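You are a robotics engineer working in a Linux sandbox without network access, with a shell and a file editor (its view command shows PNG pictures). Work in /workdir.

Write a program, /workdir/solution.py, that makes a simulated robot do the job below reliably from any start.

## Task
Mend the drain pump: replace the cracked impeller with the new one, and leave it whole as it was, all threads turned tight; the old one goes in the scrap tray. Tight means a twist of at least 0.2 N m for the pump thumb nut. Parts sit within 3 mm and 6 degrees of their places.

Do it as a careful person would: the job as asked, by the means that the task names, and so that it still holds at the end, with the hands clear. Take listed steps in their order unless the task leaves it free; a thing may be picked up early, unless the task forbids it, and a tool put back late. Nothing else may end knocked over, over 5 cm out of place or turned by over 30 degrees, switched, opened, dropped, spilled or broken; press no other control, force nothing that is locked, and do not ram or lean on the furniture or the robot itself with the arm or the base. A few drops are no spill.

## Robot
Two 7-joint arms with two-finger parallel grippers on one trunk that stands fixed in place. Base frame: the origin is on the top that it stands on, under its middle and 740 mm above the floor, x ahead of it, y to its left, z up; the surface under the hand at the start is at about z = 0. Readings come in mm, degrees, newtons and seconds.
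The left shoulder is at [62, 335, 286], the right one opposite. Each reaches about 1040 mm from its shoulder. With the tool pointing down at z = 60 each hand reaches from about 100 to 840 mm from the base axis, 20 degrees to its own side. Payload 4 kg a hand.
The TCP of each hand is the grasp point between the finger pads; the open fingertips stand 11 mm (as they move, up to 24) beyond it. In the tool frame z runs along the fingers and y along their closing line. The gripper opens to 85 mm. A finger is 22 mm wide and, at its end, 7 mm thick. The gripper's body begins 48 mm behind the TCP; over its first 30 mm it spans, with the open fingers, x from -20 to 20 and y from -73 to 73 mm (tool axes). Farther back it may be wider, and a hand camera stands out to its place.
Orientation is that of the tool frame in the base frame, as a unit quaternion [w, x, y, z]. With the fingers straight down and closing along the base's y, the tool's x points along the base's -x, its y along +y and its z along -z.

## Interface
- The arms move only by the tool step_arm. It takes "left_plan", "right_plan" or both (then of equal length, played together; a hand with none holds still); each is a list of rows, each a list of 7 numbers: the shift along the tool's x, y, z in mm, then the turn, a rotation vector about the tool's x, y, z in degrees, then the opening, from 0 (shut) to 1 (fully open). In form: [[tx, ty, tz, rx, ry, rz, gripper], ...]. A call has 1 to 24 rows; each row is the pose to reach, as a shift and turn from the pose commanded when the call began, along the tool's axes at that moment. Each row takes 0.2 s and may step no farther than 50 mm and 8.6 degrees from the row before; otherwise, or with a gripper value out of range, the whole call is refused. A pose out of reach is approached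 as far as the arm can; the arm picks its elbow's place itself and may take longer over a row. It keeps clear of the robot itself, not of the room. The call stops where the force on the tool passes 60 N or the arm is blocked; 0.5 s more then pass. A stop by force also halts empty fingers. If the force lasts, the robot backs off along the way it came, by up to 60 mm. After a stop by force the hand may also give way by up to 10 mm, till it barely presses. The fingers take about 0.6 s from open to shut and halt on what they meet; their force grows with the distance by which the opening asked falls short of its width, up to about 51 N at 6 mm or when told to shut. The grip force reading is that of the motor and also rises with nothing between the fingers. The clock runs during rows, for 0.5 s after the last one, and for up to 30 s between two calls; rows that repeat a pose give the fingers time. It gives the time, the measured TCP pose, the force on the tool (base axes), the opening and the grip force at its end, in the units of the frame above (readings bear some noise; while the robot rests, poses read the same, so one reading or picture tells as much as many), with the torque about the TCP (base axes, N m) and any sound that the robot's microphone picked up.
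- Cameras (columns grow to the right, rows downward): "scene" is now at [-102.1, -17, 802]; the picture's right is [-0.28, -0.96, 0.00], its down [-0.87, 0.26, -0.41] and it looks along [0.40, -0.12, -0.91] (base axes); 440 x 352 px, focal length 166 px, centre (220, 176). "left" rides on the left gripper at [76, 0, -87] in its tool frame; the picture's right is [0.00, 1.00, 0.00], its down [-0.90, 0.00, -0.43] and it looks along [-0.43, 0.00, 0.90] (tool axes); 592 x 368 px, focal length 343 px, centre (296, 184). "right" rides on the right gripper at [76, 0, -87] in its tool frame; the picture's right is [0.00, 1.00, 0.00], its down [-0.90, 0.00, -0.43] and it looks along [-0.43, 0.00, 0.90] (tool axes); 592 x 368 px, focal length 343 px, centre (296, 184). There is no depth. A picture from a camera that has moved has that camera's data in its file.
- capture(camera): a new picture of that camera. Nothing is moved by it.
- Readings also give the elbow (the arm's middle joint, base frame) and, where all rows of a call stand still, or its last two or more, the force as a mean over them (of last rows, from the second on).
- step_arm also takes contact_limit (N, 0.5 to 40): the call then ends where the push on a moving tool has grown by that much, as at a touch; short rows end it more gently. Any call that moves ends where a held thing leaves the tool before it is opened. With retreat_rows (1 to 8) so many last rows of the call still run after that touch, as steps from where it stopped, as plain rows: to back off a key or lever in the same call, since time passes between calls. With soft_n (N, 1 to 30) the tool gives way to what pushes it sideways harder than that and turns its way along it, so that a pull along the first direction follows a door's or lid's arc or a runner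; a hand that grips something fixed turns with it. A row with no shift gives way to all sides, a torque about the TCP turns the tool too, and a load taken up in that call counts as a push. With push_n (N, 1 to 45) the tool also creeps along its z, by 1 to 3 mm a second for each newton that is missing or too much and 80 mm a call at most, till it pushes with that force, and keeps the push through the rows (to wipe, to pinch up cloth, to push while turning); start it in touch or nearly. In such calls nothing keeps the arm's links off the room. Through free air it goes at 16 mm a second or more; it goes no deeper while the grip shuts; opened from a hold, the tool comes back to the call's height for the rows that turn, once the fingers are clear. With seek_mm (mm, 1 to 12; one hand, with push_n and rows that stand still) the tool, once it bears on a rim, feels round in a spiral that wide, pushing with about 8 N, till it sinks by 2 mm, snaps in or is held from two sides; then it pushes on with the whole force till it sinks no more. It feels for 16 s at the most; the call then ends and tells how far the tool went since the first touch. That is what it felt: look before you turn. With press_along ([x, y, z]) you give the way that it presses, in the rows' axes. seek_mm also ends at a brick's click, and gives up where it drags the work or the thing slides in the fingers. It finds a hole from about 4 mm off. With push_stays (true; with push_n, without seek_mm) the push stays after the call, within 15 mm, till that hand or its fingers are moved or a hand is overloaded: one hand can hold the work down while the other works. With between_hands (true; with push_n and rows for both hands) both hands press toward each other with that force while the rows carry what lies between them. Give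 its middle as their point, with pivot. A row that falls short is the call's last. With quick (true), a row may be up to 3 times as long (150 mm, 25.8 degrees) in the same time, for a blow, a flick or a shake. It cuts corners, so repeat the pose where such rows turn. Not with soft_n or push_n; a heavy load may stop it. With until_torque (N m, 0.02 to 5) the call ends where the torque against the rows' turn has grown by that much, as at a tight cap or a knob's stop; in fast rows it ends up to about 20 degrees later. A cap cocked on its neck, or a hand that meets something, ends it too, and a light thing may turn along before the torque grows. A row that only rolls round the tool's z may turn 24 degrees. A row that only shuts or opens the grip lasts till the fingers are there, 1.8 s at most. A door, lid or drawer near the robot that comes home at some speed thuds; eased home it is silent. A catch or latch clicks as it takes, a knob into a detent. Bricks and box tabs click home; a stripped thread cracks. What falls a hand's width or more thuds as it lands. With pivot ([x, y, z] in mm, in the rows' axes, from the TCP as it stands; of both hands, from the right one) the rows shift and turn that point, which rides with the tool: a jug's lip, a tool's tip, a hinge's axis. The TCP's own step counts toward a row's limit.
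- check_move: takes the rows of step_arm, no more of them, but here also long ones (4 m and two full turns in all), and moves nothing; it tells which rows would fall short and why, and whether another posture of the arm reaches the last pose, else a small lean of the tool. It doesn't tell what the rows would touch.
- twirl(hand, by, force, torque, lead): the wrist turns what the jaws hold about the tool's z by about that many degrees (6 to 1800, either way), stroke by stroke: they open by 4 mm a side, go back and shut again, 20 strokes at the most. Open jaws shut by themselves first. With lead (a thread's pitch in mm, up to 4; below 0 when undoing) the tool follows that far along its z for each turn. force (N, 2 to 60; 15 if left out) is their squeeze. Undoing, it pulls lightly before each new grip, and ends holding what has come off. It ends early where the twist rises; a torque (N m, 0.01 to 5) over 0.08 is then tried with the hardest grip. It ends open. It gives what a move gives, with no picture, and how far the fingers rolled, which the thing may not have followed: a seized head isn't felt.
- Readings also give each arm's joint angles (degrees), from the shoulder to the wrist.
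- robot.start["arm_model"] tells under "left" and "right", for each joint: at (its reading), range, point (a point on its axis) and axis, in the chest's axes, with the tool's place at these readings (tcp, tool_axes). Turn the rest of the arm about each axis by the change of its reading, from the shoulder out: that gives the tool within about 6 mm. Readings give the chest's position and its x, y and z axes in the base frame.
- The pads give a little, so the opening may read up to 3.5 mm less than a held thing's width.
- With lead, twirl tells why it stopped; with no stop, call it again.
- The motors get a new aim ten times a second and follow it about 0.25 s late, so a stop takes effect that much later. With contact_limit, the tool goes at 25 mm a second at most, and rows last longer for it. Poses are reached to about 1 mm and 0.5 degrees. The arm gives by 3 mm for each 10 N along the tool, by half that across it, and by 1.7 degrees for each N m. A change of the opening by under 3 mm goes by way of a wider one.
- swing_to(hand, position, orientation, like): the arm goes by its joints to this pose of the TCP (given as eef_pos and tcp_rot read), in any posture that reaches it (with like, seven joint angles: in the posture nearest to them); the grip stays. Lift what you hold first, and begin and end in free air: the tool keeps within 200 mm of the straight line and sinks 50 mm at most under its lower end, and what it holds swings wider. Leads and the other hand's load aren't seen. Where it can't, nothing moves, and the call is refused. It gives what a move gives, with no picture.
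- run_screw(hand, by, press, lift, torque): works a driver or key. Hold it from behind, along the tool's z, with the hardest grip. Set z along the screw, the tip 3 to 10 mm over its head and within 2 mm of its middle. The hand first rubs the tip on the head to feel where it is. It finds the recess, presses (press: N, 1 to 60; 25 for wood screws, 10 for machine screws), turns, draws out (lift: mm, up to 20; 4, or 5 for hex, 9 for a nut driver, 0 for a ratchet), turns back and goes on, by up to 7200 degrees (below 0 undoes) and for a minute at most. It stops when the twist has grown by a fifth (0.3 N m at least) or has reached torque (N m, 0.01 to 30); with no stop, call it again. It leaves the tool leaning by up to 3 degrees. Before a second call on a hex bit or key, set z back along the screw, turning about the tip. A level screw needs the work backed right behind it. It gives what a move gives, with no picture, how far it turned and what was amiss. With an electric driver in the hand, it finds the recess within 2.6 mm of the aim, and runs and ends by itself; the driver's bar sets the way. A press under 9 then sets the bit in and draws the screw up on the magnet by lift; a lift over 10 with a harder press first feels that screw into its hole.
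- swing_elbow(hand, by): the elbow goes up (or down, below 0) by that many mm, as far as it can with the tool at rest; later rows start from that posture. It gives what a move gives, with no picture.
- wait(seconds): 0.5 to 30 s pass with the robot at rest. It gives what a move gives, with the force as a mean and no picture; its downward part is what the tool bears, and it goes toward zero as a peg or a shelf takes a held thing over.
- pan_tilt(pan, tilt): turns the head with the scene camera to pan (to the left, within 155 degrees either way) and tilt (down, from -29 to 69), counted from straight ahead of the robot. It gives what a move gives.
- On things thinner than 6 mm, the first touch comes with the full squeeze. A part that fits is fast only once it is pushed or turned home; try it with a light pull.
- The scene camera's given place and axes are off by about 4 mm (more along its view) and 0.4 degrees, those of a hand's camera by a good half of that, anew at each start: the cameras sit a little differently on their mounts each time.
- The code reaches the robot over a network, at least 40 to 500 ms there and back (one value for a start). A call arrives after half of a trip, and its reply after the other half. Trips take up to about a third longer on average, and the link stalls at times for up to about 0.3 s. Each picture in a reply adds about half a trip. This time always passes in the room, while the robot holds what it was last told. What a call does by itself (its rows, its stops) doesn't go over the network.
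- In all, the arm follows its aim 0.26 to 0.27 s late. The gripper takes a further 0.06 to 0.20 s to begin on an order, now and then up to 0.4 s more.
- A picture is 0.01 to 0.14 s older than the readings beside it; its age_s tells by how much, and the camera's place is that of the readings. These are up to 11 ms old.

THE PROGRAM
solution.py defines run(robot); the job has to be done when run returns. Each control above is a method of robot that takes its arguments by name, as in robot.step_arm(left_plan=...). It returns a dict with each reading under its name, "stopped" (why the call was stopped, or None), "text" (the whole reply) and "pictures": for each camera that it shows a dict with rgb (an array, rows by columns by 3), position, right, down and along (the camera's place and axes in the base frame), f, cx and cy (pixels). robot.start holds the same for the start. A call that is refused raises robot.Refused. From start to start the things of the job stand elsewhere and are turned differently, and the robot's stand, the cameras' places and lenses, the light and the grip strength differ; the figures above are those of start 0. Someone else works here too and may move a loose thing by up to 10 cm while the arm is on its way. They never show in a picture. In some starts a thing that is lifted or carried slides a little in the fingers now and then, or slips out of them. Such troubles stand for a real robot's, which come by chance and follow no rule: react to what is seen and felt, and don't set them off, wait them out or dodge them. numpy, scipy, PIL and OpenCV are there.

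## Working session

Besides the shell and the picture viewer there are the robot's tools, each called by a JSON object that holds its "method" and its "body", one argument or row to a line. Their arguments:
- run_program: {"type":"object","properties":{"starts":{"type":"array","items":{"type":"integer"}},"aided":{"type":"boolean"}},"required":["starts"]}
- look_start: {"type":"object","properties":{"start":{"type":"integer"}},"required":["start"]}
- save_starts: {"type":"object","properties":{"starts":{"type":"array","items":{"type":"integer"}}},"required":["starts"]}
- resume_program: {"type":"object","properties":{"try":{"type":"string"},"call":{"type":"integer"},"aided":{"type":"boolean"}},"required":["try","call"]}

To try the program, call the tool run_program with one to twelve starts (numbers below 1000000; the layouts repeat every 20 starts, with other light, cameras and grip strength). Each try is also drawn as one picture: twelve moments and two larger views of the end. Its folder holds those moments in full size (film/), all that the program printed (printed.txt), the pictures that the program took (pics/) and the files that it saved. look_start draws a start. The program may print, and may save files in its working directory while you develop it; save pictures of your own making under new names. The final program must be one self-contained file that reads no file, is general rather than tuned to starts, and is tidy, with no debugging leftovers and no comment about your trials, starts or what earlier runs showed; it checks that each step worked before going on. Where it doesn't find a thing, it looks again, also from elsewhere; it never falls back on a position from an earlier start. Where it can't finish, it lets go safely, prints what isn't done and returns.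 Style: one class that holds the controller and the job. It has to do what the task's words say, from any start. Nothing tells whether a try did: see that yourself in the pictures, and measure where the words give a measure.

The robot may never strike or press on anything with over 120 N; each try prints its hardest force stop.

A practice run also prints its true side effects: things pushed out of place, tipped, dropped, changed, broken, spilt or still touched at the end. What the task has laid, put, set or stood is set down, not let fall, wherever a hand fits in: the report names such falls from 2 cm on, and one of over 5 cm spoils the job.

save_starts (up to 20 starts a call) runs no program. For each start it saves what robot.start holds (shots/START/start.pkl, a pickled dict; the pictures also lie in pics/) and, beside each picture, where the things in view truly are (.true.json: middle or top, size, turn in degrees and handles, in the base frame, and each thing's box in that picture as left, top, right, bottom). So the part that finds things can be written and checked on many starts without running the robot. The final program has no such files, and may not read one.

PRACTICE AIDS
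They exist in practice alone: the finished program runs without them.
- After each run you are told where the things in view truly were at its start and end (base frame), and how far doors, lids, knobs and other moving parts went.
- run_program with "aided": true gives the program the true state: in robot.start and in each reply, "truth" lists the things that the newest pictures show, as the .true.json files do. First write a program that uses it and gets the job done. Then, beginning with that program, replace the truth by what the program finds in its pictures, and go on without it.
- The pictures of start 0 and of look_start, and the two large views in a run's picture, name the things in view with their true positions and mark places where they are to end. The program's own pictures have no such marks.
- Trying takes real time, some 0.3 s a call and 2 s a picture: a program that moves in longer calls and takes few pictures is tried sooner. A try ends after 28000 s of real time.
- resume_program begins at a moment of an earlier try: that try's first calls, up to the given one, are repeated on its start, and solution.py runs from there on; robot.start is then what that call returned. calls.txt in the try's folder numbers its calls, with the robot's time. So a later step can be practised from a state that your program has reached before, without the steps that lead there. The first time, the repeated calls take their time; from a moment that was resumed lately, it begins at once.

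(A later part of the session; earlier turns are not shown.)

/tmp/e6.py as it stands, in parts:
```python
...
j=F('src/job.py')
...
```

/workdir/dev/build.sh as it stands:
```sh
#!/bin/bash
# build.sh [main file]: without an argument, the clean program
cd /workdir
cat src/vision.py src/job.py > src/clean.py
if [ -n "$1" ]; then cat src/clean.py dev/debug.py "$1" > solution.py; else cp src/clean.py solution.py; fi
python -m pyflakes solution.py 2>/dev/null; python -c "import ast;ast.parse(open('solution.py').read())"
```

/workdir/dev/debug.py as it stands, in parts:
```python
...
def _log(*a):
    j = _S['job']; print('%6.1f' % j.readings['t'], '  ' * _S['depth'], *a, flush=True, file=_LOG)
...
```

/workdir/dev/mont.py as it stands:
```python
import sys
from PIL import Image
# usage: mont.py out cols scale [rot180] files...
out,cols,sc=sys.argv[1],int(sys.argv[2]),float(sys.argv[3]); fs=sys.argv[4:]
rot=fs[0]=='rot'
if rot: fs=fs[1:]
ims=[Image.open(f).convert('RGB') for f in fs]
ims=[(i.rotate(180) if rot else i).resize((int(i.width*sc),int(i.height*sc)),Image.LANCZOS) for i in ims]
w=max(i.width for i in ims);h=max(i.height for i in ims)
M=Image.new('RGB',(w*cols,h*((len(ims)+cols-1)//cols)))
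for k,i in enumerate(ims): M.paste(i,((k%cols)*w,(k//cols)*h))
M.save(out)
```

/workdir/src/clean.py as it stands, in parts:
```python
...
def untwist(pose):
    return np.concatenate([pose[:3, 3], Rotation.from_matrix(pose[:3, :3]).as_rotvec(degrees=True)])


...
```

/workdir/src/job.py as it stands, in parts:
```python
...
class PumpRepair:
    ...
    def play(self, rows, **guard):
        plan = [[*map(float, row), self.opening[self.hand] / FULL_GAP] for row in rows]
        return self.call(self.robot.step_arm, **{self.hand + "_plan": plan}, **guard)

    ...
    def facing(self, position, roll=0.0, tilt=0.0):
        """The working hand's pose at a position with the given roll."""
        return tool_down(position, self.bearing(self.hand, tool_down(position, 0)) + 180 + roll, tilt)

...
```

```bash
cd /workdir && sed -n 1,175p runs/027_start12/log.txt | cut -c1-260
```

```text
   0.0  STEP () #0
   0.0  > survey left #0
   1.0    #2 swing_to {'hand': 'left'} [322.3, 219.8, 725.5] F [0.4, -0.3, -0.2] T 0.02 gap 85.4 q [22, -16, 1, 52, -2, 99, 1] elb [-48, 380, 689] 
  10.2    #4 swing_to {'hand': 'right'} [329.3, -218.3, 726.3] F [-1.4, -0.2, 0.1] T 0.03 gap 85.2 q [22, -16, 1, 52, -2, 99, 2] elb [-42, -378, 694] 
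  17.4    #5 pan_tilt {'pan': 0, 'tilt': 66} [329.5, -218.2, 726.2] F [0.5, 0.0, 0.2] T 0.0 gap 85.2 q [22, -15, 1, 52, -2, 99, 2] elb [-42, -378, 694] 
  18.8    > calibrate right #6
  18.8      > find pump right #6
  18.8        #7 swing_to {'hand': 'right'} [195.1, 222.2, 259.8] F [-0.3, 0.4, -0.4] T 0.01 gap 85.2 q [75, 27, -2, 82, 1, 56, 0] elb [115, -145, 658] 
  22.3        pic 2 spot pump True met 0.81 of 6 [0.81 0.69 0.19 0.19] (212.3 218.4 0.0 y-75.9 l0.0) TRUE [211.0, 216.0] z0.0 yaw -76.0 tilt 0 3.6s
  29.9      pic 3 spot pump True met 0.82 of 3 [0.72 0.66] (212.8 215.9 0.0 y-75.9 l0.0) TRUE [211.0, 216.0] z0.0 yaw -76.0 tilt 0 0.4s
  32.5      pic 4 spot pump True met 0.74 of 3 [0.5  0.38] (212.7 216.3 0.0 y-75.9 l0.0) TRUE [211.0, 216.0] z0.0 yaw -76.0 tilt 0 0.4s
  37.3      pic 5 spot pump True met 0.77 of 3 [0.66 0.34] (212.2 217.6 0.0 y-75.9 l0.0) TRUE [211.0, 216.0] z0.0 yaw -76.0 tilt 0 0.4s
  41.3      pic 6 spot pump True met 0.77 of 3 [0.5  0.41] (210.8 217.8 0.0 y-75.9 l0.0) TRUE [211.0, 216.0] z0.0 yaw -76.0 tilt 0 0.4s
  43.0      pic 7 spot pump True met 0.79 of 3 [0.73 0.43] (210.8 217.6 0.0 y-75.9 l0.0) TRUE [211.0, 216.0] z0.0 yaw -76.0 tilt 0 0.4s
  43.0    mount [-0.92  2.16 -3.81  0.25  0.16 -0.01] bias [0.79 0.71 0.  ] met 0.74 (211.1 216.6 0.0 y-75.9 l0.0) TRUE [211.0, 216.0] z0.0 yaw -76.0 tilt 0
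  43.0  STEP ('first nut',) #18
  43.0  > take_off first nut right #18
  51.6    pic 8 spot pump True met 0.76 of 3 [0.6  0.51] (211.3 216.3 0.0 y-75.8 l0.0) TRUE [211.0, 216.0] z0.0 yaw -76.0 tilt 0 0.4s
  54.7    pic 9 spot pump True met 0.74 of 3 [0.47 0.47] (211.3 216.1 0.0 y-75.9 l0.0) TRUE [211.0, 216.0] z0.0 yaw -76.0 tilt 0 0.4s
  70.5    pic 10 spot pump True met 0.69 of 3 [0.41 0.4 ] (211.0 216.3 0.0 y-76.0 l0.0) TRUE [211.0, 217.0] z0.0 yaw -76.0 tilt 0 0.4s
  78.5    advance -180 z 72.5 (199.0 262.5 111.4 y-12.6 l0.4) gf 15.5 elb [259, -35, 510] nut rel 215 z 85.0 motor [210.0, 216.0, 42.0] -76.0
  86.9    advance -180 z 73.0 (199.0 263.2 110.9 y-12.7 l0.5) gf 13.5 elb [246, -29, 515] nut rel 35 z 85.0 motor [211.0, 216.0, 42.0] -76.0
  98.8    advance -180 z 73.5 (197.4 263.0 111.9 y-12.6 l0.2) gf 13.9 elb [260, -35, 506] nut rel 214 z 86.0 motor [209.0, 217.0, 42.0] -75.0
 103.0    pic 11 spot pump True met 0.56 of 3 [0.53 0.35] (209.2 216.9 0.0 y-74.8 l0.0) TRUE [209.0, 217.0] z0.0 yaw -75.0 tilt 0 0.4s
 110.6    advance -180 z 74.0 (197.8 263.7 111.6 y-12.4 l0.3) gf 13.3 elb [296, -34, 468] nut rel 34 z 86.0 motor [210.0, 217.0, 42.0] -75.0
 121.5    advance -180 z 74.5 (197.7 263.7 112.4 y-12.5 l0.1) gf 13.5 elb [298, -34, 465] nut rel 213 z 87.0 motor [210.0, 218.0, 42.0] -75.0
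 130.2    advance -180 z 75.0 (197.4 263.8 112.4 y-12.7 l0.3) gf 12.8 elb [298, -33, 469] nut rel 33 z 87.0 motor [210.0, 218.0, 42.0] -75.0
 134.2    pic 12 spot pump True met 0.70 of 3 [0.42 0.42] (209.6 218.0 0.0 y-74.5 l0.0) TRUE [210.0, 218.0] z0.0 yaw -75.0 tilt 0 0.4s
 141.9    advance -180 z 75.5 (197.1 264.3 111.6 y-12.1 l0.3) gf 13.3 elb [236, -30, 525] nut rel 213 z 88.0 motor [210.0, 218.0, 42.0] -75.0
 153.3    advance -180 z 76.0 (197.3 264.7 110.7 y-12.4 l0.2) gf 13.0 elb [252, -30, 511] nut rel 33 z 88.0 motor [210.0, 218.0, 42.0] -75.0
 162.8    advance -180 z 76.5 (197.4 264.5 112.1 y-12.5 l0.3) gf 13.7 elb [240, -31, 524] nut rel 213 z 89.0 motor [210.0, 218.0, 42.0] -75.0
 167.3    pic 13 spot pump True met 0.71 of 3 [0.41 0.41] (209.5 218.4 0.0 y-74.6 l0.0) TRUE [210.0, 218.0] z0.0 yaw -75.0 tilt 0 0.4s
 175.4    advance -180 z 77.0 (197.0 264.5 110.7 y-12.4 l0.1) gf 11.8 elb [253, -31, 509] nut rel 32 z 89.0 motor [209.0, 218.0, 42.0] -75.0
 186.6    advance -180 z 77.5 (196.3 264.4 110.7 y-12.2 l0.3) gf 12.8 elb [234, -30, 525] nut rel 211 z 90.0 motor [209.0, 218.0, 42.0] -74.0
 195.4    advance -180 z 78.0 (195.7 264.9 111.2 y-12.6 l0.4) gf 12.8 elb [257, -33, 510] nut rel 31 z 90.0 motor [209.0, 219.0, 42.0] -74.0
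 199.5    pic 14 spot pump True met 0.67 of 3 [0.34 0.28] (209.1 218.5 0.0 y-74.3 l0.0) TRUE [209.0, 219.0] z0.0 yaw -74.0 tilt 0 0.4s
 207.2    advance -180 z 78.0 (195.6 264.9 111.6 y-12.5 l0.4) gf 12.8 elb [250, -29, 514] nut rel 213 z 90.0 motor [209.0, 219.0, 42.0] -74.0
 210.6    pic 15 hold 0 first nut  met 0.57 of 1 [] [ 0.06  0.15 33.6 ] (195.5 264.8 86.1 y-74.3 l0.0) TRUE [195.0, 265.0] z86.0 yaw 139.0 tilt 1 0.1s
 212.2  !!!! Trouble: the right hand did not get where it was sent (None)
 212.2  > free_the_hand right #123
 212.2    free place first nut [177.  72.]
 212.2    > put 0 right #123
 213.1  !!!! Trouble: the right hand did not get where it was sent (None)
 213.1  > free_the_hand right #124
 213.1    free place first nut [348. 162.]
 213.1    > put 0 right #124
 216.5  !!!! Trouble: the right hand did not get where it was sent (None)
 216.5  > free_the_hand right #125
 216.5    free place first nut [354. 258.]
 216.5    > put 0 right #125
 227.5      pic 16 hold 2 first nut  met 0.78 of 4 [0.76 0.73 0.72] [ 0.06  0.11 33.72] (353.8 258.3 8.3 y-179.7 l0.3) TRUE [354.0, 258.0] z9.0 yaw 33.0 tilt 0 0.2s
 229.7      #133 step_arm {'contact_limit': 5.0} [354.8, 258.6, 33.7] F [-0.1, -1.0, 0.2] T 0.03 gap 25.8 q [77, 66, 37, 54, -36, 70, 16] elb [156, 43, 453] ["stopped in row 7 (right hand): the force on the tool changed by as much as was asked; the commanded p
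 231.7      lower short 12.0 (354.8 258.6 33.7 y-118.0 l0.1)
 234.6  > take_off first nut right #135
 234.6  STEP ('second nut',) #135
 234.6  > take_off second nut right #135
 239.2    #138 swing_elbow {'hand': 'right', 'by': 150} [222.6, 171.9, 180.6] F [-0.1, 0.1, -0.3] T -0.03 gap 39.6 q [87, 37, 26, 81, -17, 66, -76] elb [81, -74, 620] 
 241.3    pic 17 spot pump True met 0.77 of 3 [0.72 0.49] (208.8 218.7 0.0 y-74.1 l0.0) TRUE [209.0, 219.0] z0.0 yaw -74.0 tilt 0 0.4s
 244.5    lower short -1.5 (220.9 172.9 137.0 y162.6 l0.3)
 244.5    pic 18 spot pump True met 0.70 of 3 [0.62 0.51] (208.7 218.7 0.0 y-74.1 l0.0) TRUE [209.0, 219.0] z0.0 yaw -74.0 tilt 0 0.4s
 260.5    pic 19 spot pump True met 0.59 of 3 [0.37 0.29] (208.8 218.7 0.0 y-74.5 l0.0) TRUE [209.0, 219.0] z0.0 yaw -74.0 tilt 0 0.4s
 268.2    advance -180 z 72.5 (222.3 172.0 111.1 y-16.9 l0.4) gf 14.1 elb [242, -95, 587] nut rel 218 z 85.0 motor [208.0, 219.0, 42.0] -75.0
 276.8    advance -180 z 73.0 (222.3 171.5 111.9 y-17.0 l0.2) gf 11.4 elb [250, -98, 581] nut rel 39 z 86.0 motor [209.0, 217.0, 42.0] -74.0
 288.0    advance -180 z 73.5 (222.5 171.8 111.3 y-16.8 l0.3) gf 12.8 elb [246, -95, 581] nut rel 221 z 86.0 motor [209.0, 218.0, 42.0] -74.0
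 292.2    pic 20 spot pump True met 0.61 of 3 [0.36 0.29] (208.6 218.3 0.0 y-74.1 l0.0) TRUE [209.0, 218.0] z0.0 yaw -74.0 tilt 0 0.4s
 299.1    advance -180 z 74.0 (222.0 172.0 111.1 y-17.1 l0.3) gf 12.9 elb [237, -96, 586] nut rel 41 z 86.0 motor [209.0, 218.0, 42.0] -74.0
 308.7    advance -180 z 74.5 (222.2 171.7 110.9 y-16.7 l0.3) gf 12.5 elb [262, -99, 574] nut rel 221 z 87.0 motor [209.0, 218.0, 42.0] -74.0
 320.1    advance -180 z 75.0 (221.6 171.5 112.0 y-17.0 l0.2) gf 12.7 elb [234, -97, 590] nut rel 42 z 87.0 motor [208.0, 218.0, 42.0] -74.0
 324.5    pic 21 spot pump True met 0.62 of 3 [0.39 0.33] (208.5 217.9 0.0 y-74.1 l0.0) TRUE [208.0, 218.0] z0.0 yaw -74.0 tilt 0 0.4s
 332.4    advance -180 z 75.5 (222.8 171.6 112.0 y-16.7 l0.2) gf 12.8 elb [250, -96, 581] nut rel 221 z 88.0 motor [209.0, 217.0, 42.0] -73.0
 341.8    advance -180 z 76.0 (220.8 170.7 111.3 y-16.7 l0.3) gf 13.0 elb [238, -97, 586] nut rel 44 z 88.0 motor [207.0, 218.0, 42.0] -76.0
 352.6    advance -180 z 76.5 (221.8 170.7 111.4 y-16.6 l0.4) gf 12.9 elb [247, -97, 582] nut rel 220 z 89.0 motor [209.0, 215.0, 42.0] -72.0
 357.3    pic 22 spot pump True met 0.64 of 3 [0.5  0.31] (208.8 214.8 0.0 y-72.0 l0.0) TRUE [209.0, 215.0] z0.0 yaw -72.0 tilt 0 0.4s
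 365.7    advance -180 z 77.0 (223.0 168.9 111.2 y-17.6 l0.3) gf 11.7 elb [237, -94, 586] nut rel 27 z 89.0 motor [209.0, 214.0, 42.0] -72.0
 377.6    advance -180 z 77.5 (223.4 168.5 111.8 y-17.5 l0.2) gf 13.0 elb [262, -102, 572] nut rel 207 z 90.0 motor [209.0, 214.0, 42.0] -72.0
 388.8    advance -180 z 78.0 (224.4 169.6 112.3 y-17.5 l0.4) gf 12.9 elb [252, -99, 580] nut rel 27 z 91.0 motor [208.0, 215.0, 42.0] -72.0
 393.2    pic 23 spot pump True met 0.65 of 3 [0.4  0.35] (208.3 215.5 0.0 y-71.7 l0.0) TRUE [208.0, 215.0] z0.0 yaw -72.0 tilt 0 0.4s
 399.0    advance -180 z 78.0 (223.7 169.6 111.8 y-17.1 l0.3) gf 13.1 elb [248, -100, 584] nut rel 208 z 91.0 motor [208.0, 215.0, 42.0] -72.0
 400.1    #238 step_arm {'contact_limit': 2.5} [223.2, 169.6, 115.6] F [1.1, 0.6, 0.8] T 0.03 gap 26.0 q [53, 45, -34, 84, 27, 59, 70] elb [246, -100, 587] ["stopped in row 6 (right hand): the force on the tool changed by as much as was asked; the commanded po
 410.2    #245 step_arm {} [222.8, 170.5, 111.4] F [0.5, 0.2, -0.3] T 0.01 gap 21.8 q [54, 45, -31, 85, 26, 58, 67] elb [236, -93, 587] ['stopped in row 12 (right hand): the held thing left the tool; the commanded pose is now the measured one']
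 413.6  !!!! Trouble: the hand was stopped as it undid the second nut
 413.6  > free_the_hand right #245
 415.8  > take_off second nut right #247
 423.1    pic 24 spot pump True met 0.69 of 6 [0.69 0.48 0.21 0.19] (180.5 217.0 0.0 y-56.5 l0.0) TRUE [181.0, 217.0] z0.0 yaw -57.0 tilt 0 4.1s
 429.9    pic 25 spot pump True met 0.68 of 3 [0.53 0.44] (180.7 217.2 0.0 y-56.8 l0.0) TRUE [181.0, 217.0] z0.0 yaw -57.0 tilt 0 0.4s
 445.9    pic 26 spot pump True met 0.53 of 3 [0.3  0.26] (178.2 216.4 0.0 y-50.6 l0.0) TRUE [178.0, 216.0] z0.0 yaw -50.0 tilt 0 0.3s
 450.2    #272 step_arm {} [208.3, 178.3, 110.9] F [-0.6, 0.3, -0.4] T 0.02 gap 22.3 q [67, 42, -12, 85, 10, 55, 16] elb [172, -76, 603] ['stopped in row 9 (right hand): the held thing left the tool; the commanded pose is now the measured one']
 452.8  !!!! Trouble: the hand was stopped as it undid the second nut
 452.8  > free_the_hand right #272
 455.0  > take_off second nut right #274
 460.0    pic 27 spot pump True met 0.71 of 6 [0.48 0.37 0.28 0.25] (170.2 229.2 0.0 y-41.4 l0.0) TRUE [170.0, 229.0] z0.0 yaw -41.0 tilt 0 4.0s
 466.7    lower short -1.3 (207.3 197.0 137.2 y165.3 l0.5)
 466.7    pic 28 spot pump True met 0.63 of 3 [0.57 0.5 ] (170.0 229.2 0.0 y-41.4 l0.0) TRUE [170.0, 229.0] z0.0 yaw -41.0 tilt 0 0.3s
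 480.8    pic 29 spot pump False met 0.35 of 9 [0.28 0.24 0.18 0.17] (170.0 229.2 0.0 y-41.4 l0.0) TRUE [165.0, 224.0] z0.0 yaw -30.0 tilt 0 8.9s
 480.8  !!!! Trouble: the pump has shifted under the hand
 480.8  > free_the_hand right #291
 492.4  > take_off second nut right #293
 493.2    pic 30 spot pump True met 0.70 of 6 [0.5  0.37 0.33 0.3 ] (165.3 224.8 0.0 y-30.5 l0.0) TRUE [165.0, 224.0] z0.0 yaw -30.0 tilt 0 4.2s
 500.3    pic 31 spot pump True met 0.65 of 3 [0.39 0.38] (165.3 224.9 0.0 y-30.6 l0.0) TRUE [165.0, 224.0] z0.0 yaw -30.0 tilt 0 0.3s
 516.7    pic 32 spot pump True met 0.36 of 3 [0.33 0.3 ] (164.9 224.3 0.0 y-25.5 l0.0) TRUE [164.0, 222.0] z0.0 yaw -22.0 tilt 0 0.3s
 521.1    #315 step_arm {} [208.4, 202.3, 111.5] F [-0.8, 0.6, 0.4] T -0.01 gap 21.7 q [64, 45, -19, 79, 15, 59, 43] elb [196, -63, 582] ['stopped in row 11 (right hand): the held thing left the tool; the commanded pose is now the measured one']
 524.1  !!!! Trouble: the hand was stopped as it undid the second nut
 524.1  > free_the_hand right #315
 526.3  > take_off second nut right #317
 532.1    pic 33 spot pump True met 0.67 of 6 [0.48 0.36 0.23 0.21] (150.1 227.6 0.0 y-12.3 l0.0) TRUE [150.0, 227.0] z0.0 yaw -12.0 tilt 0 3.6s
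 538.3    lower short -1.2 (197.3 216.5 137.3 y166.7 l0.2)
 538.3    pic 34 spot pump True met 0.66 of 3 [0.51 0.5 ] (150.1 227.6 0.0 y-12.3 l0.0) TRUE [150.0, 227.0] z0.0 yaw -12.0 tilt 0 0.3s
 552.6    pic 35 spot pump False met 0.27 of 9 [0.24 0.23 0.22 0.22] (150.1 227.6 0.0 y-12.3 l0.0) TRUE [149.0, 220.0] z0.0 yaw 1.0 tilt 0 9.0s
 552.6  !!!! Trouble: the pump has shifted under the hand
 552.6  > free_the_hand right #334
 564.2  > take_off second nut right #336
 565.1    pic 36 spot pump True met 0.69 of 6 [0.53 0.46 0.41 0.37] (148.7 220.1 0.0 y1.1 l0.0) TRUE [149.0, 220.0] z0.0 yaw 1.0 tilt 0 4.2s
 572.1    lower short -1.3 (197.0 221.7 137.2 y166.4 l0.3)
 572.1    pic 37 spot pump True met 0.62 of 3 [0.43 0.38] (148.8 220.0 0.0 y1.2 l0.0) TRUE [149.0, 220.0] z0.0 yaw 1.0 tilt 0 0.3s
 584.0    pic 38 spot pump True met 0.55 of 3 [0.37 0.28] (148.9 217.5 0.0 y6.5 l0.0) TRUE [149.0, 217.0] z0.0 yaw 7.0 tilt 0 0.3s
 588.4    #354 step_arm {} [198.8, 223.8, 112.3] F [0.9, 0.1, -0.5] T 0.0 gap 21.9 q [61, 49, -29, 74, 24, 62, 59] elb [215, -59, 566] ['stopped in row 12 (right hand): the held thing left the tool; the commanded pose is now the measured one']
 591.8  !!!! Trouble: the hand was stopped as it undid the second nut
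 591.8  > free_the_hand right #354
 593.9  > take_off second nut right #356
 601.3    pic 39 spot pump True met 0.67 of 6 [0.62 0.37 0.23 0.21] (134.0 215.2 0.0 y19.8 l0.0) TRUE [134.0, 215.0] z0.0 yaw 20.0 tilt 0 4.1s
 608.1    pic 40 spot pump True met 0.63 of 3 [0.55 0.36] (134.0 214.9 0.0 y20.0 l0.0) TRUE [134.0, 215.0] z0.0 yaw 20.0 tilt 0 0.4s
 622.4    pic 41 spot pump True met 0.40 of 6 [0.31 0.3  0.26 0.24] (137.4 208.4 0.0 y31.2 l0.0) TRUE [137.0, 208.0] z0.0 yaw 32.0 tilt 0 5.6s
 635.4    advance -180 z 78.0 (179.0 233.6 112.7 y-11.4 l0.6) gf 11.1 elb [230, -52, 553] nut rel 210 z 91.0 motor [135.0, 207.0, 43.0] 36.0
 637.0    #381 step_arm {'contact_limit': 2.5} [178.0, 232.9, 112.2] F [-1.1, 0.2, -0.9] T 0.04 gap 25.1 q [60, 51, -37, 73, 31, 65, 70] elb [228, -50, 552] ["stopped in row 5 (right hand): the force on the tool changed by as much as was asked; the commanded p
 650.3    advance -180 z 78.0 (176.8 232.0 111.4 y-10.7 l0.6) gf 12.6 elb [241, -49, 541] nut rel 354 z 90.0 motor [140.0, 206.0, 42.0] 31.0
 653.7    pic 42 hold 0 second nut  met 0.25 of 1 [] [ 3.3  -0.62 33.5 ] (175.4 233.7 85.7 y31.2 l0.0) TRUE [184.0, 233.0] z86.0 yaw 24.0 tilt 0 0.1s
 655.7    free place second nut [255. 114.]
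 655.7    > put 0 right #392
 666.4      pic 43 hold 2 second nut SWUNG met 0.39 of 4 [0.38 0.38 0.23] [ 6.47 -0.29 22.48] (256.5 116.8 18.4 y-60.2 l8.3) TRUE [254.0, 105.0] z8.0 yaw -67.0 tilt 0 0.2s
 669.7      #401 step_arm {'contact_limit': 5.0} [254.7, 111.3, 25.2] F [-0.6, -0.4, 0.8] T 0.03 gap 25.3 q [57, 50, -17, 89, 18, 52, -4] elb [239, -63, 557] ["stopped in row 7 (right hand): the force on the tool changed by as much as was asked; the commanded 
 671.6      lower short 14.0 (254.7 111.3 25.2 y-102.6 l8.1)
 674.4  STEP ('cover',) #403
 674.4  > take_off cover right #403
 674.4    > pick cover right #403
 681.7      pic 44 spot pump True met 0.69 of 3 [0.63 0.43] (140.6 205.8 0.0 y32.1 l0.0) TRUE [141.0, 206.0] z0.0 yaw 32.0 tilt 0 0.4s
 684.8      pic 45 spot pump True met 0.65 of 3 [0.46 0.42] (140.5 205.6 0.0 y32.2 l0.0) TRUE [141.0, 206.0] z0.0 yaw 32.0 tilt 0 0.4s
 692.2      pic 46 hold 0 cover  met 0.66 of 1 [] [-1.09 -0.11 54.2 ] (140.0 205.8 58.0 y32.2 l0.0) TRUE [148.0, 193.0] z58.0 yaw 32.0 tilt 0 0.1s
 694.3    free place cover [408.  69.]
 694.3    > put 0 right #416
 705.7      lower short -1.3 (408.0 69.5 60.9 y-120.0 l0.4)
 705.7      pic 47 hold 2 cover  met 0.71 of 4 [0.69 0.69 0.66] [-1.09 -0.28 54.1 ] (407.4 68.9 6.8 y149.9 l0.2) TRUE [415.0, 82.0] z7.0 yaw 150.0 tilt 0 0.4s
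 709.0      #425 step_arm {'contact_limit': 5.0} [408.6, 70.6, 54.1] F [-0.3, -0.6, 0.6] T 0.0 gap 26.4 q [42, 47, -12, 87, 12, 47, 1] elb [291, -131, 579] ["stopped in row 7 (right hand): the force on the tool changed by as much as was asked; the commanded po
 711.2      lower short 12.0 (408.6 70.6 54.1 y-120.1 l0.3)
 713.9  STEP ('cracked impeller',) #427
 713.9  > scrap cracked impeller right #427
 713.9    > pick cracked impeller right #427
 719.5      pic 48 spot pump True met 0.60 of 3 [0.55 0.53] (141.1 205.8 0.0 y32.2 l0.0) TRUE [141.0, 206.0] z0.0 yaw 32.0 tilt 0 0.3s
 719.5      pic 48 fitted cracked impeller met 0.72 of 3 [0.71 0.5 ] (-0.2 0.1 60.4 y-4.8 l0.0) TRUE [141.0, 206.0] z60.0 yaw 27.0 tilt 0
 723.1      pic 49 spot pump True met 0.57 of 3 [0.5  0.49] (140.6 205.4 0.0 y32.3 l0.0) TRUE [141.0, 206.0] z0.0 yaw 32.0 tilt 0 0.3s
 723.1      pic 49 fitted cracked impeller met 0.69 of 3 [0.69 0.48] (-0.1 0.0 59.6 y-4.9 l0.0) TRUE [141.0, 206.0] z60.0 yaw 27.0 tilt 0
 728.2      pic 50 hold 2 cracked impeller  met 0.70 of 4 [0.7  0.66 0.57] [ 0.   -0.17 29.35] (140.9 205.3 60.4 y26.7 l0.1) TRUE [141.0, 205.0] z60.0 yaw 27.0 tilt 0 0.2s
 730.4    > put scrap tray 12 right #439
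 733.7      pic 51 hold 2 cracked impeller  met 0.64 of 4 [0.64 0.54 0.5 ] [ 0.   -0.41 29.48] (275.5 -16.3 130.2 y-0.1 l0.3) TRUE [276.0, -16.0] z130.0 yaw 0.0 tilt 0 0.3s
 733.7      pic 51 spot scrap tray True met 0.85 of 3 [0.79 0.48] (272.3 -22.6 0.0 y44.4 l0.0) TRUE [272.0, -23.0] z0.0 yaw 134.0 tilt 0 0.4s
 739.8      pic 52 hold 2 cracked impeller  met 0.59 of 4 [0.58 0.54 0.47] [-0.   -0.18 29.17] (269.7 -21.6 24.5 y15.1 l0.3) TRUE [270.0, -22.0] z24.0 yaw 15.0 tilt 0 0.3s
 739.8      pic 52 spot scrap tray True met 0.73 of 3 [0.43 0.26] (272.4 -23.0 0.0 y44.3 l0.0) TRUE [272.0, -23.0] z0.0 yaw 134.0 tilt 0 0.4s
 743.5      #448 step_arm {'contact_limit': 5.0} [272.7, -23.4, 33.6] F [-0.5, 0.8, 0.3] T 0.0 gap 24.7 q [48, 36, -10, 120, 14, 25, -9] elb [230, -152, 626] ["stopped in row 14 (right hand): the force on the tool changed by as much as was asked; the commanded
 746.9      lower short 12.4 (272.7 -23.4 33.6 y-120.9 l0.3)
 750.2    pic 53 spot cracked impeller True met 0.67 of 3 [0.59 0.51] (272.4 -23.2 4.0 y14.2 l0.0) TRUE [273.0, -23.0] z4.0 yaw 14.0 tilt 0 0.3s
 750.2  STEP ('new impeller',) #451
 750.2  > fit new impeller right #451
 750.2    NO PLAN new impeller
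 750.2    > pick new impeller right #451
 761.0      pic 54 spot new impeller True met 0.87 of 3 [0.66 0.66] (196.3 410.0 0.0 y48.5 l0.0) TRUE [196.0, 410.0] z0.0 yaw -42.0 tilt 0 0.3s
 764.2      lower short -1.2 (197.5 405.4 54.4 y-86.7 l9.9)
 765.3      pic 55 spot new impeller True met 0.77 of 6 [0.57 0.57 0.04 0.02] (196.0 410.3 0.0 y48.6 l0.0) TRUE [196.0, 410.0] z0.0 yaw -42.0 tilt 0 0.5s
 772.2      pic 56 hold 2 new impeller  met 0.69 of 4 [0.69 0.68 0.67] [-2.15 -0.24 31.52] (195.7 409.8 0.5 y49.0 l0.2) TRUE [196.0, 410.0] z0.0 yaw -41.0 tilt 1 0.3s
 774.4    free place new impeller [423. 204.]
 774.4    > put 0 right #466
 785.7      pic 57 hold 2 new impeller  met 0.66 of 4 [0.66 0.66 0.63] [-2.16  0.12 31.48] (423.4 204.3 8.1 y0.0 l0.5) TRUE [424.0, 204.0] z8.0 yaw -90.0 tilt 1 0.2s
 788.9      #476 step_arm {'contact_limit': 5.0} [420.7, 202.1, 31.9] F [0.7, 0.1, 0.5] T -0.02 gap 25.4 q [52, 55, -8, 73, 12, 43, -20] elb [277, -60, 528] ["stopped in row 7 (right hand): the force on the tool changed by as much as was asked; the commanded p
 791.0      lower short 12.5 (420.7 202.1 31.9 y-135.2 l9.7)
 793.8    > pick new impeller right #478
 795.1      pic 58 spot new impeller True met 0.78 of 3 [0.73 0.72] (423.1 204.5 0.0 y-0.1 l0.0) TRUE [423.0, 204.0] z0.0 yaw -90.0 tilt 0 0.3s
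 798.4      pic 59 spot new impeller True met 0.72 of 3 [0.69 0.57] (423.1 204.4 0.0 y-0.4 l0.0) TRUE [423.0, 204.0] z0.0 yaw -90.0 tilt 0 0.3s
```

View /workdir/runs/027_start12/film.png

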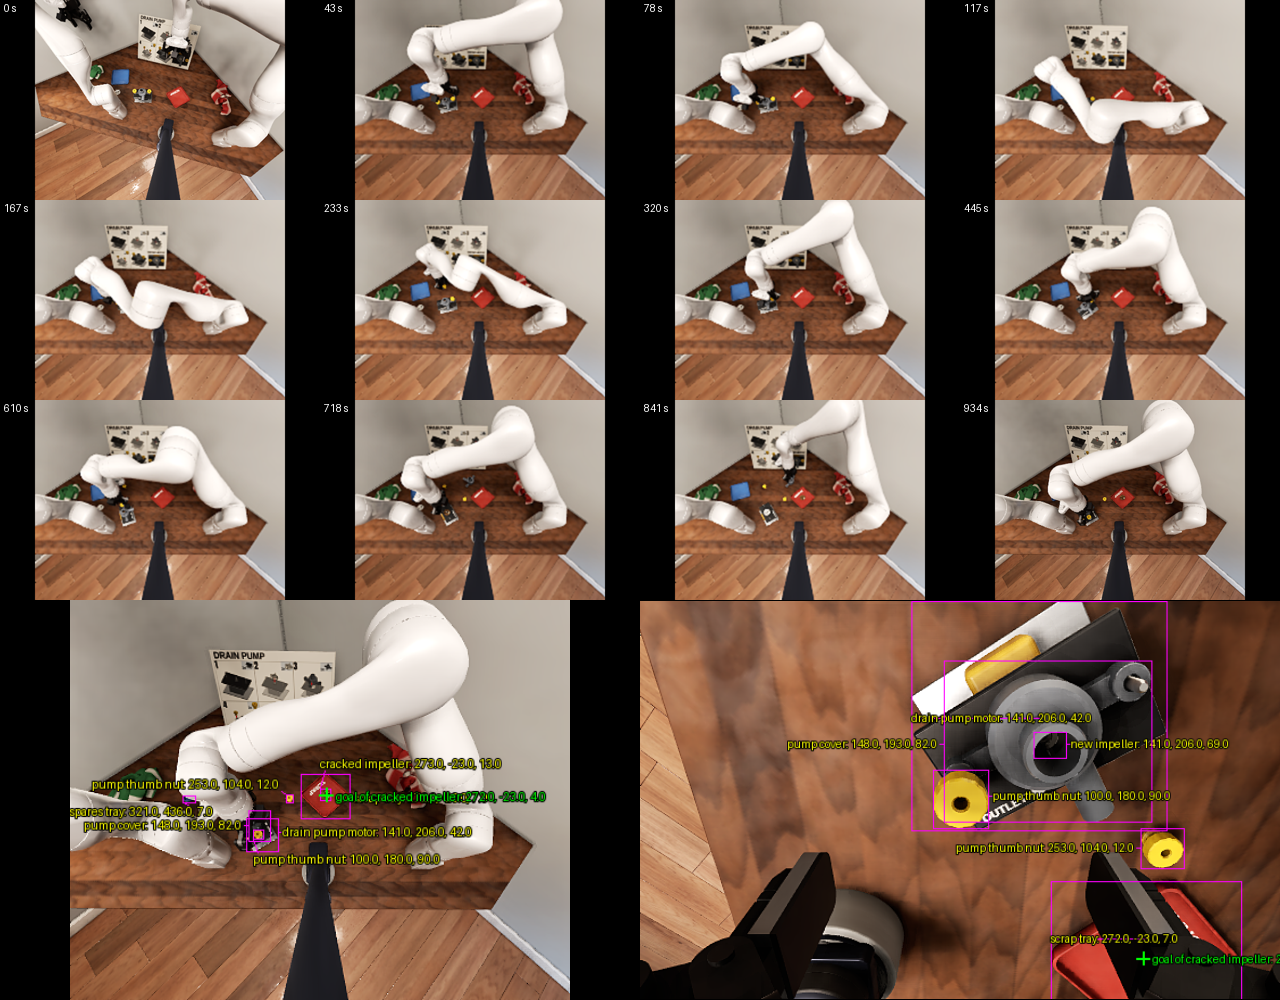

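```bash
cd /workdir && sed -n 176,260p runs/027_start12/log.txt | cut -c1-260; ls runs/027_start12/pics | grep -v json | tr '\n' ' '; sed -n '118,126p;232,247p' runs/027_start12/calls.txt
```

```text
 804.0      lower short -1.6 (422.1 204.4 27.9 y-135.2 l0.3)
 805.1      pic 60 hold 2 new impeller  met 0.68 of 4 [0.67 0.64 0.63] [ 0.    0.07 27.46] (422.2 204.3 0.7 y-0.2 l0.3) TRUE [422.0, 204.0] z0.0 yaw -90.0 tilt 0 0.2s
 807.4    > put pump 15.4 right #489
 811.2      pic 61 hold 2 new impeller  met 0.77 of 4 [0.75 0.73 0.65] [-0.   -0.37 28.04] (142.1 206.5 129.3 y32.2 l0.5) TRUE [142.0, 206.0] z129.0 yaw -58.0 tilt 1 0.2s
 811.2      pic 61 spot pump True met 0.67 of 3 [0.58 0.54] (141.2 205.7 0.0 y32.4 l0.0) TRUE [141.0, 206.0] z0.0 yaw 32.0 tilt 0 0.3s
 814.7      pic 62 hold 2 new impeller  met 0.79 of 4 [0.77 0.76 0.75] [-0.   -0.39 28.18] (139.8 204.2 82.3 y32.3 l0.1) TRUE [140.0, 205.0] z83.0 yaw -58.0 tilt 0 0.2s
 814.7      pic 62 spot pump True met 0.67 of 3 [0.42 0.38] (141.1 205.5 0.0 y32.5 l0.0) TRUE [141.0, 206.0] z0.0 yaw 32.0 tilt 0 0.3s
 818.2      #498 step_arm {'contact_limit': 5.0} [141.3, 206.0, 88.2] F [-0.2, -0.1, 0.9] T 0.0 gap 24.9 q [73, 45, -14, 83, 13, 53, -13] elb [150, -44, 587] ["stopped in row 16 (right hand): the force on the tool changed by as much as was asked; the commanded
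 822.1      lower short 6.0 (141.3 206.0 88.2 y-102.3 l0.0)
 824.9    pic 63 spot pump True met 0.63 of 3 [0.58 0.45] (141.3 205.6 0.0 y32.4 l0.0) TRUE [141.0, 206.0] z0.0 yaw 32.0 tilt 0 0.3s
 824.9    pic 63 fitted new impeller met 0.73 of 3 [0.72 0.51] (-0.0 0.0 59.6 y0.5 l0.0) TRUE [141.0, 206.0] z60.0 yaw -57.0 tilt 0
 824.9  STEP ('cover',) #501
 824.9  > fit cover right #501
 824.9    > pick cover right #501
 831.2      lower short 1.4 (406.8 68.8 125.4 y-120.1 l0.3)
 832.3      pic 64 spot cover True met 0.77 of 3 [0.57 0.56] (408.5 70.0 0.0 y149.8 l0.0) TRUE [416.0, 83.0] z0.0 yaw 150.0 tilt 0 0.2s
 835.4      pic 65 spot cover True met 0.70 of 3 [0.49 0.47] (408.3 70.0 0.0 y149.8 l0.0) TRUE [416.0, 83.0] z0.0 yaw 150.0 tilt 0 0.2s
 842.8      pic 66 hold 0 cover  met 0.68 of 1 [] [-0.76 -0.54 54.2 ] (408.3 70.0 -0.0 y149.8 l0.0) TRUE [416.0, 83.0] z0.0 yaw 150.0 tilt 0 0.1s
 844.9    > put pump 26 right #515
 850.2      pic 67 hold 2 cover  met 0.67 of 4 [0.62 0.57 0.32] [-0.76 -0.25 53.73] (143.4 204.3 130.9 y32.6 l0.1) TRUE [151.0, 192.0] z130.0 yaw 33.0 tilt 0 0.4s
 850.2      pic 67 spot pump True met 0.67 of 3 [0.55 0.4 ] (141.1 205.8 0.0 y32.2 l0.0) TRUE [141.0, 206.0] z0.0 yaw 32.0 tilt 0 0.3s
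 853.6      pic 68 hold 2 cover  met 0.71 of 4 [0.61 0.59 0.36] [-0.76 -0.35 53.28] (140.6 206.5 91.8 y32.3 l0.1) TRUE [148.0, 194.0] z91.0 yaw 32.0 tilt 0 0.4s
 853.6      pic 68 spot pump True met 0.56 of 3 [0.35 0.3 ] (141.0 206.0 0.0 y32.1 l0.0) TRUE [141.0, 206.0] z0.0 yaw 32.0 tilt 0 0.3s
 857.2      #524 step_arm {'contact_limit': 5.0} [141.0, 205.4, 112.5] F [0.9, -0.3, -0.2] T 0.06 gap 26.3 q [90, 42, 15, 82, -12, 57, -130] elb [70, -46, 594] ["stopped in row 22 (right hand): the force on the tool changed by as much as was asked; the command
 862.5      lower short 7.2 (141.0 205.4 112.5 y121.8 l0.3)
 865.5    pic 69 spot pump True met 0.67 of 3 [0.48 0.43] (140.7 206.2 0.0 y31.8 l0.0) TRUE [141.0, 206.0] z0.0 yaw 32.0 tilt 0 0.3s
 865.5    pic 69 fitted cover met 0.69 of 1 [] (-0.0 0.0 58.0 y-0.0 l0.0) TRUE [149.0, 193.0] z58.0 yaw 32.0 tilt 0
 865.5  STEP ('first nut',) #527
 865.5  > fasten first nut right #527
 865.5    > fit first nut right #527
 865.5      > pick first nut right #527
 875.6        pic 70 spot first nut True met 0.90 of 1 [] (354.7 259.1 0.0 y-179.7 l0.0) TRUE [355.0, 259.0] z0.0 yaw 33.0 tilt 0 0.1s
 878.8        pic 71 spot first nut True met 0.83 of 1 [] (354.7 258.8 0.0 y-179.7 l0.0) TRUE [355.0, 259.0] z0.0 yaw 33.0 tilt 0 0.1s
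 883.7        pic 72 hold 0 first nut  met 0.69 of 1 [] [ 0.6  -0.02 33.  ] (355.0 258.9 -0.0 y-179.7 l0.0) TRUE [355.0, 259.0] z0.0 yaw 33.0 tilt 0 0.0s
 885.7      > put pump 6 right #539
 890.2        pic 73 hold 2 first nut  met 0.70 of 4 [0.7  0.58 0.49] [ 0.6  -0.03 32.3 ] (99.6 181.4 130.6 y-178.2 l0.3) TRUE [100.0, 181.0] z130.0 yaw 35.0 tilt 0 0.1s
 890.2        pic 73 spot pump True met 0.72 of 3 [0.58 0.37] (140.7 206.2 0.0 y32.1 l0.0) TRUE [141.0, 206.0] z0.0 yaw 32.0 tilt 0 0.3s
 893.4        pic 74 hold 2 first nut  met 0.74 of 4 [0.73 0.62 0.56] [ 0.6  -0.14 32.83] (98.6 180.7 91.0 y-178.1 l0.3) TRUE [99.0, 180.0] z91.0 yaw 35.0 tilt 0 0.1s
 893.4        pic 74 spot pump True met 0.70 of 3 [0.53 0.47] (140.7 206.1 0.0 y32.1 l0.0) TRUE [141.0, 206.0] z0.0 yaw 32.0 tilt 0 0.3s
 896.9        #549 step_arm {'contact_limit': 5.0} [99.9, 179.7, 110.9] F [0.6, -0.3, 0.5] T -0.02 gap 26.3 q [77, 40, -13, 89, 10, 52, -32] elb [123, -70, 610] ["stopped in row 10 (right hand): the force on the tool changed by as much as was asked; the comman
 899.5        lower short 6.1 (99.9 179.7 110.9 y-118.2 l0.4)
 902.3      pic 75 spot pump True met 0.74 of 3 [0.56 0.49] (140.3 206.3 0.0 y32.2 l0.0) TRUE [141.0, 206.0] z0.0 yaw 32.0 tilt 0 0.3s
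 902.3      pic 75 fitted first nut met 0.79 of 1 [] (-48.0 -0.1 78.1 y150.0 l0.0) TRUE [100.0, 180.0] z78.0 yaw 35.0 tilt 0
 905.5  !!!! Trouble: the right hand did not get where it was sent (None)
 905.5  > free_the_hand right #554
 906.6  > fasten first nut right #555
 906.6    > fit first nut right #555
 907.5  !!!! Trouble: the right hand did not get where it was sent (None)
 907.5  > free_the_hand right #556
 908.6  > fasten first nut right #557
 908.6    > fit first nut right #557
 909.5  !!!! Trouble: the right hand did not get where it was sent (None)
 909.5  > free_the_hand right #558
 910.6  > fasten first nut right #559
 910.6    > fit first nut right #559
 911.5  !!!! Trouble: the right hand did not get where it was sent (None)
 911.5  > free_the_hand right #560
 912.6  > fasten first nut right #561
 912.6    > fit first nut right #561
 913.4  !!!! Trouble: the right hand did not get where it was sent (None)
 913.4  > free_the_hand right #562
 914.5  > fasten first nut right #563
 914.5    > fit first nut right #563
 915.4  !!!! Trouble: the right hand did not get where it was sent (None)
 915.4  > free_the_hand right #564
 916.5  > fasten first nut right #565
 916.5    > fit first nut right #565
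 917.4  !!!! Trouble: the right hand did not get where it was sent (None)
 917.4  > free_the_hand right #566
 918.5  > fasten first nut right #567
 918.5    > fit first nut right #567
 919.4  !!!! Trouble: the right hand did not get where it was sent (None)
 919.4  STEP () #568
 919.4  > free_the_hand right #568
 920.8  STEP ('right',) #569
 921.7  !!!! Trouble: the right hand did not get where it was sent (None)
 921.7  > free_the_hand right #570
 923.4  !!!! Trouble: the right hand did not get where it was sent (None)
 923.4  > free_the_hand right #572
 925.2  !!!! Trouble: the right hand did not get where it was sent (None)
 925.2  > free_the_hand right #574
 927.0  !!!! Trouble: the right hand did not get where it was sent (None)
 927.0  > free_the_hand right #576
 928.7  !!!! Trouble: the right hand did not get where it was sent (None)
 928.7  > free_the_hand right #578
000_left.png 000_right.png 000_scene.png 008_scene.png 010_right.png 013_right.png 015_right.png 018_right.png 020_right.png 023_right.png 028_right.png 031_right.png 046_right.png 070_right.png 094_right.png 118_right.png 140_right.png 149_right.png 158_right.png 168_right.png 170_right.png 185_right.png 206_right.png 227_right.png 248_right.png 271_right.png 291_right.png 294_right.png 308_right.png 318_right.png 321_right.png 333_right.png 338_right.png 340_right.png 353_right.png 364_right.png 367_right.png 379_right.png 383_right.png 385_right.png 395_right.png 406_right.png 409_right.png 421_right.png 439_right.png 445_right.png 456_right.png 458_right.png 464_right.png 470_right.png 482_right.png 484_right.png 488_right.png 492_right.png 494_right.png 501_right.png 507_right.png 510_right.png 516_right.png 523_right.png 531_right.png 534_right.png 540_right.png 544_right.png 546_right.png 553_right.png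 558_right.png 560_right.png 567_right.png 571_right.png 573_right.png 580_right.png 585_right.png 587_right.png 591_right.png 597_right.png 599_right.png 606_right.png 118 204.0 s step_arm
119 207.2 s step_arm
120 208.3 s step_arm
121 210.6 s step_arm
122 210.8 s capture
123 212.2 s step_arm
124 213.1 s step_arm
125 216.5 s step_arm
126 217.4 s step_arm
232 393.2 s step_arm
233 393.3 s capture
234 394.7 s step_arm
235 395.8 s step_arm
236 399.0 s step_arm
237 400.1 s step_arm
238 402.0 s step_arm
239 403.1 s step_arm
240 406.4 s step_arm
241 407.3 s step_arm
242 408.2 s step_arm
243 409.1 s step_arm
244 410.2 s step_arm
245 413.6 s step_arm
246 414.7 s step_arm
247 415.8 s step_arm
```

```bash
cd /workdir && python dev/mont.py /tmp/m.png 3 0.5 runs/027_start12/fit_0{19,21,22,23,25,26,28,29,32}_spot_pump.jpg
```

```text
(no output)
```

View /tmp/m.png

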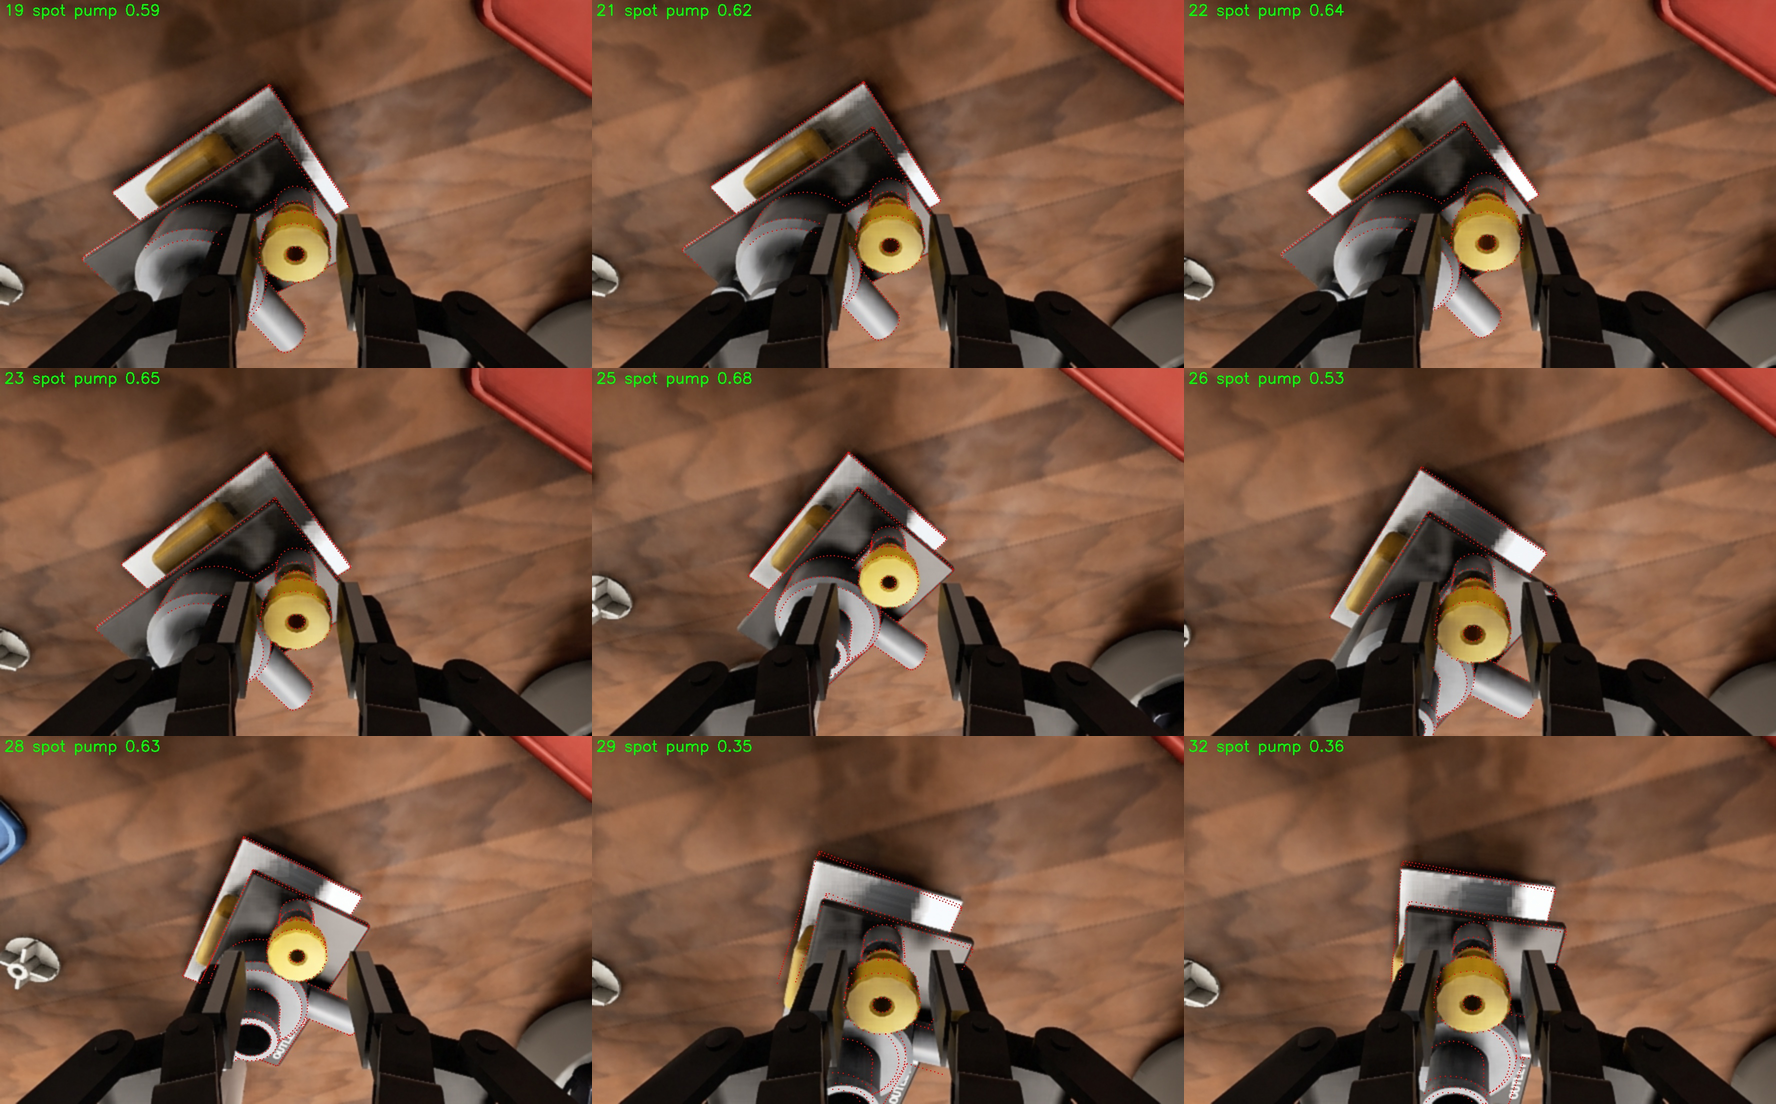

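```bash
cd /workdir && cat > dev/m_exp.py <<'E'
_VERBOSE = True
_FROM = ('027_start12', 18)
def _raw(j, tag):
    _log(tag, j.readings['text'][:900].replace('\n', ' | '))
def _main(j):
    j.hand = 'right'; j.opening['right'] = 0
    def chk(rows):
        r = j.robot.r.check_move(right_plan=[[*map(float, x), 0.0] for x in rows]); _log('CHECK', r['text'][:600])
    chk([(0, 0, -6 * k, 0, 0, 0) for k in range(1, 6)])
    j.play([(0, 0, -6 * k, 0, 0, 0) for k in range(1, 6)]); _raw(j, 'after')
    chk([(0, 0, -10 * k, 0, 0, 0) for k in range(1, 6)])
    chk([(0, 0, 0, 0, 0, 15 * k) for k in range(1, 7)])
    j.play([(0, 0, 0, 0, 0, 15 * k) for k in range(1, 7)]); _raw(j, 'after roll')
    chk([(0, 0, -10 * k, 0, 0, 0) for k in range(1, 6)])
    j.play([(0, 0, -10 * k, 0, 0, 0) for k in range(1, 6)]); _raw(j, 'after rise')
    j.robot.r.capture(camera='scene')
    for roll in range(-120, 121, 30):
        for p in ((195, 265, 111), (195, 265, 165), (195, 265, 260), (100, 180, 111), (100, 180, 180), (150, 230, 111), (150, 230, 180), (196, 410, 30), (196, 410, 160)):
            g = j.facing(p, roll)
            r = j.robot.r.check_move(right_plan=[[*map(float, untwist(np.linalg.inv(j.tool) @ g)), 0.0]]); _log('CHECK', roll, p, r['text'][:300].replace('\n', ' | '))
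E
dev/build.sh dev/m_exp.py
```

```text
(no output)
```

{"method": "resume_program", "body": {
  "try": "027_start12",
  "call": 122,
  "aided": true
}}

```text
start 12: the program ran to its end; ended at 228 s after 89 calls; force stops 0; side effects: pmp nut0 is still touched; picture: runs/028_start12/film.png
truly, at the start (base frame, mm): drain pump motor middle [211.0, 216.0, 42.0], turned -76.0 degrees; new impeller middle [196.0, 410.0, 9.0], turned -42.0 degrees; pump cover middle [196.0, 213.0, 82.0], turned -76.0 degrees; pump thumb nut middle [200.0, 263.0, 84.0], turned -76.0 degrees; pump thumb nut middle [223.0, 170.0, 84.0], turned -76.0 degrees; pmp scrap top [272.0, -23.0, 4.0], turned 134.0 degrees; scrap tray middle [272.0, -23.0, 7.0], turned 134.0 degrees; green glass cloth middle [303.0, 647.0, 22.0], its own corners [[358.0, 699.0, 7.0], [318.0, 600.0, 1.0], [367.0, 617.0, 32.0], [238.0, 773.0, 1.0]], 25% lying open; drain pump leaflet middle [623.0, 158.0, 133.0], turned -91.0 degrees; spares tray middle [321.0, 436.0, 7.0], turned -72.0 degrees
truly, at the end (base frame, mm): drain pump motor middle [209.0, 219.0, 42.0], turned -74.0 degrees; new impeller middle [196.0, 410.0, 9.0], turned -42.0 degrees; pump cover middle [194.0, 214.0, 82.0], turned -74.0 degrees; pump thumb nut middle [195.0, 265.0, 121.0], turned 139.0 degrees; pump thumb nut middle [222.0, 172.0, 84.0], turned -74.0 degrees; pmp scrap top [272.0, -23.0, 4.0], turned 134.0 degrees; spares tray middle [321.0, 436.0, 7.0], turned -72.0 degrees; scrap tray middle [272.0, -23.0, 7.0], turned 134.0 degrees; green glass cloth middle [303.0, 647.0, 22.0], its own corners [[358.0, 699.0, 7.0], [318.0, 600.0, 1.0], [367.0, 617.0, 32.0], [238.0, 773.0, 1.0]], 25% lying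 open; drain pump leaflet middle [623.0, 158.0, 133.0], turned -91.0 degrees
215 s #21 END real 47 s, cpu 1 s, pics 0 calls 21
```

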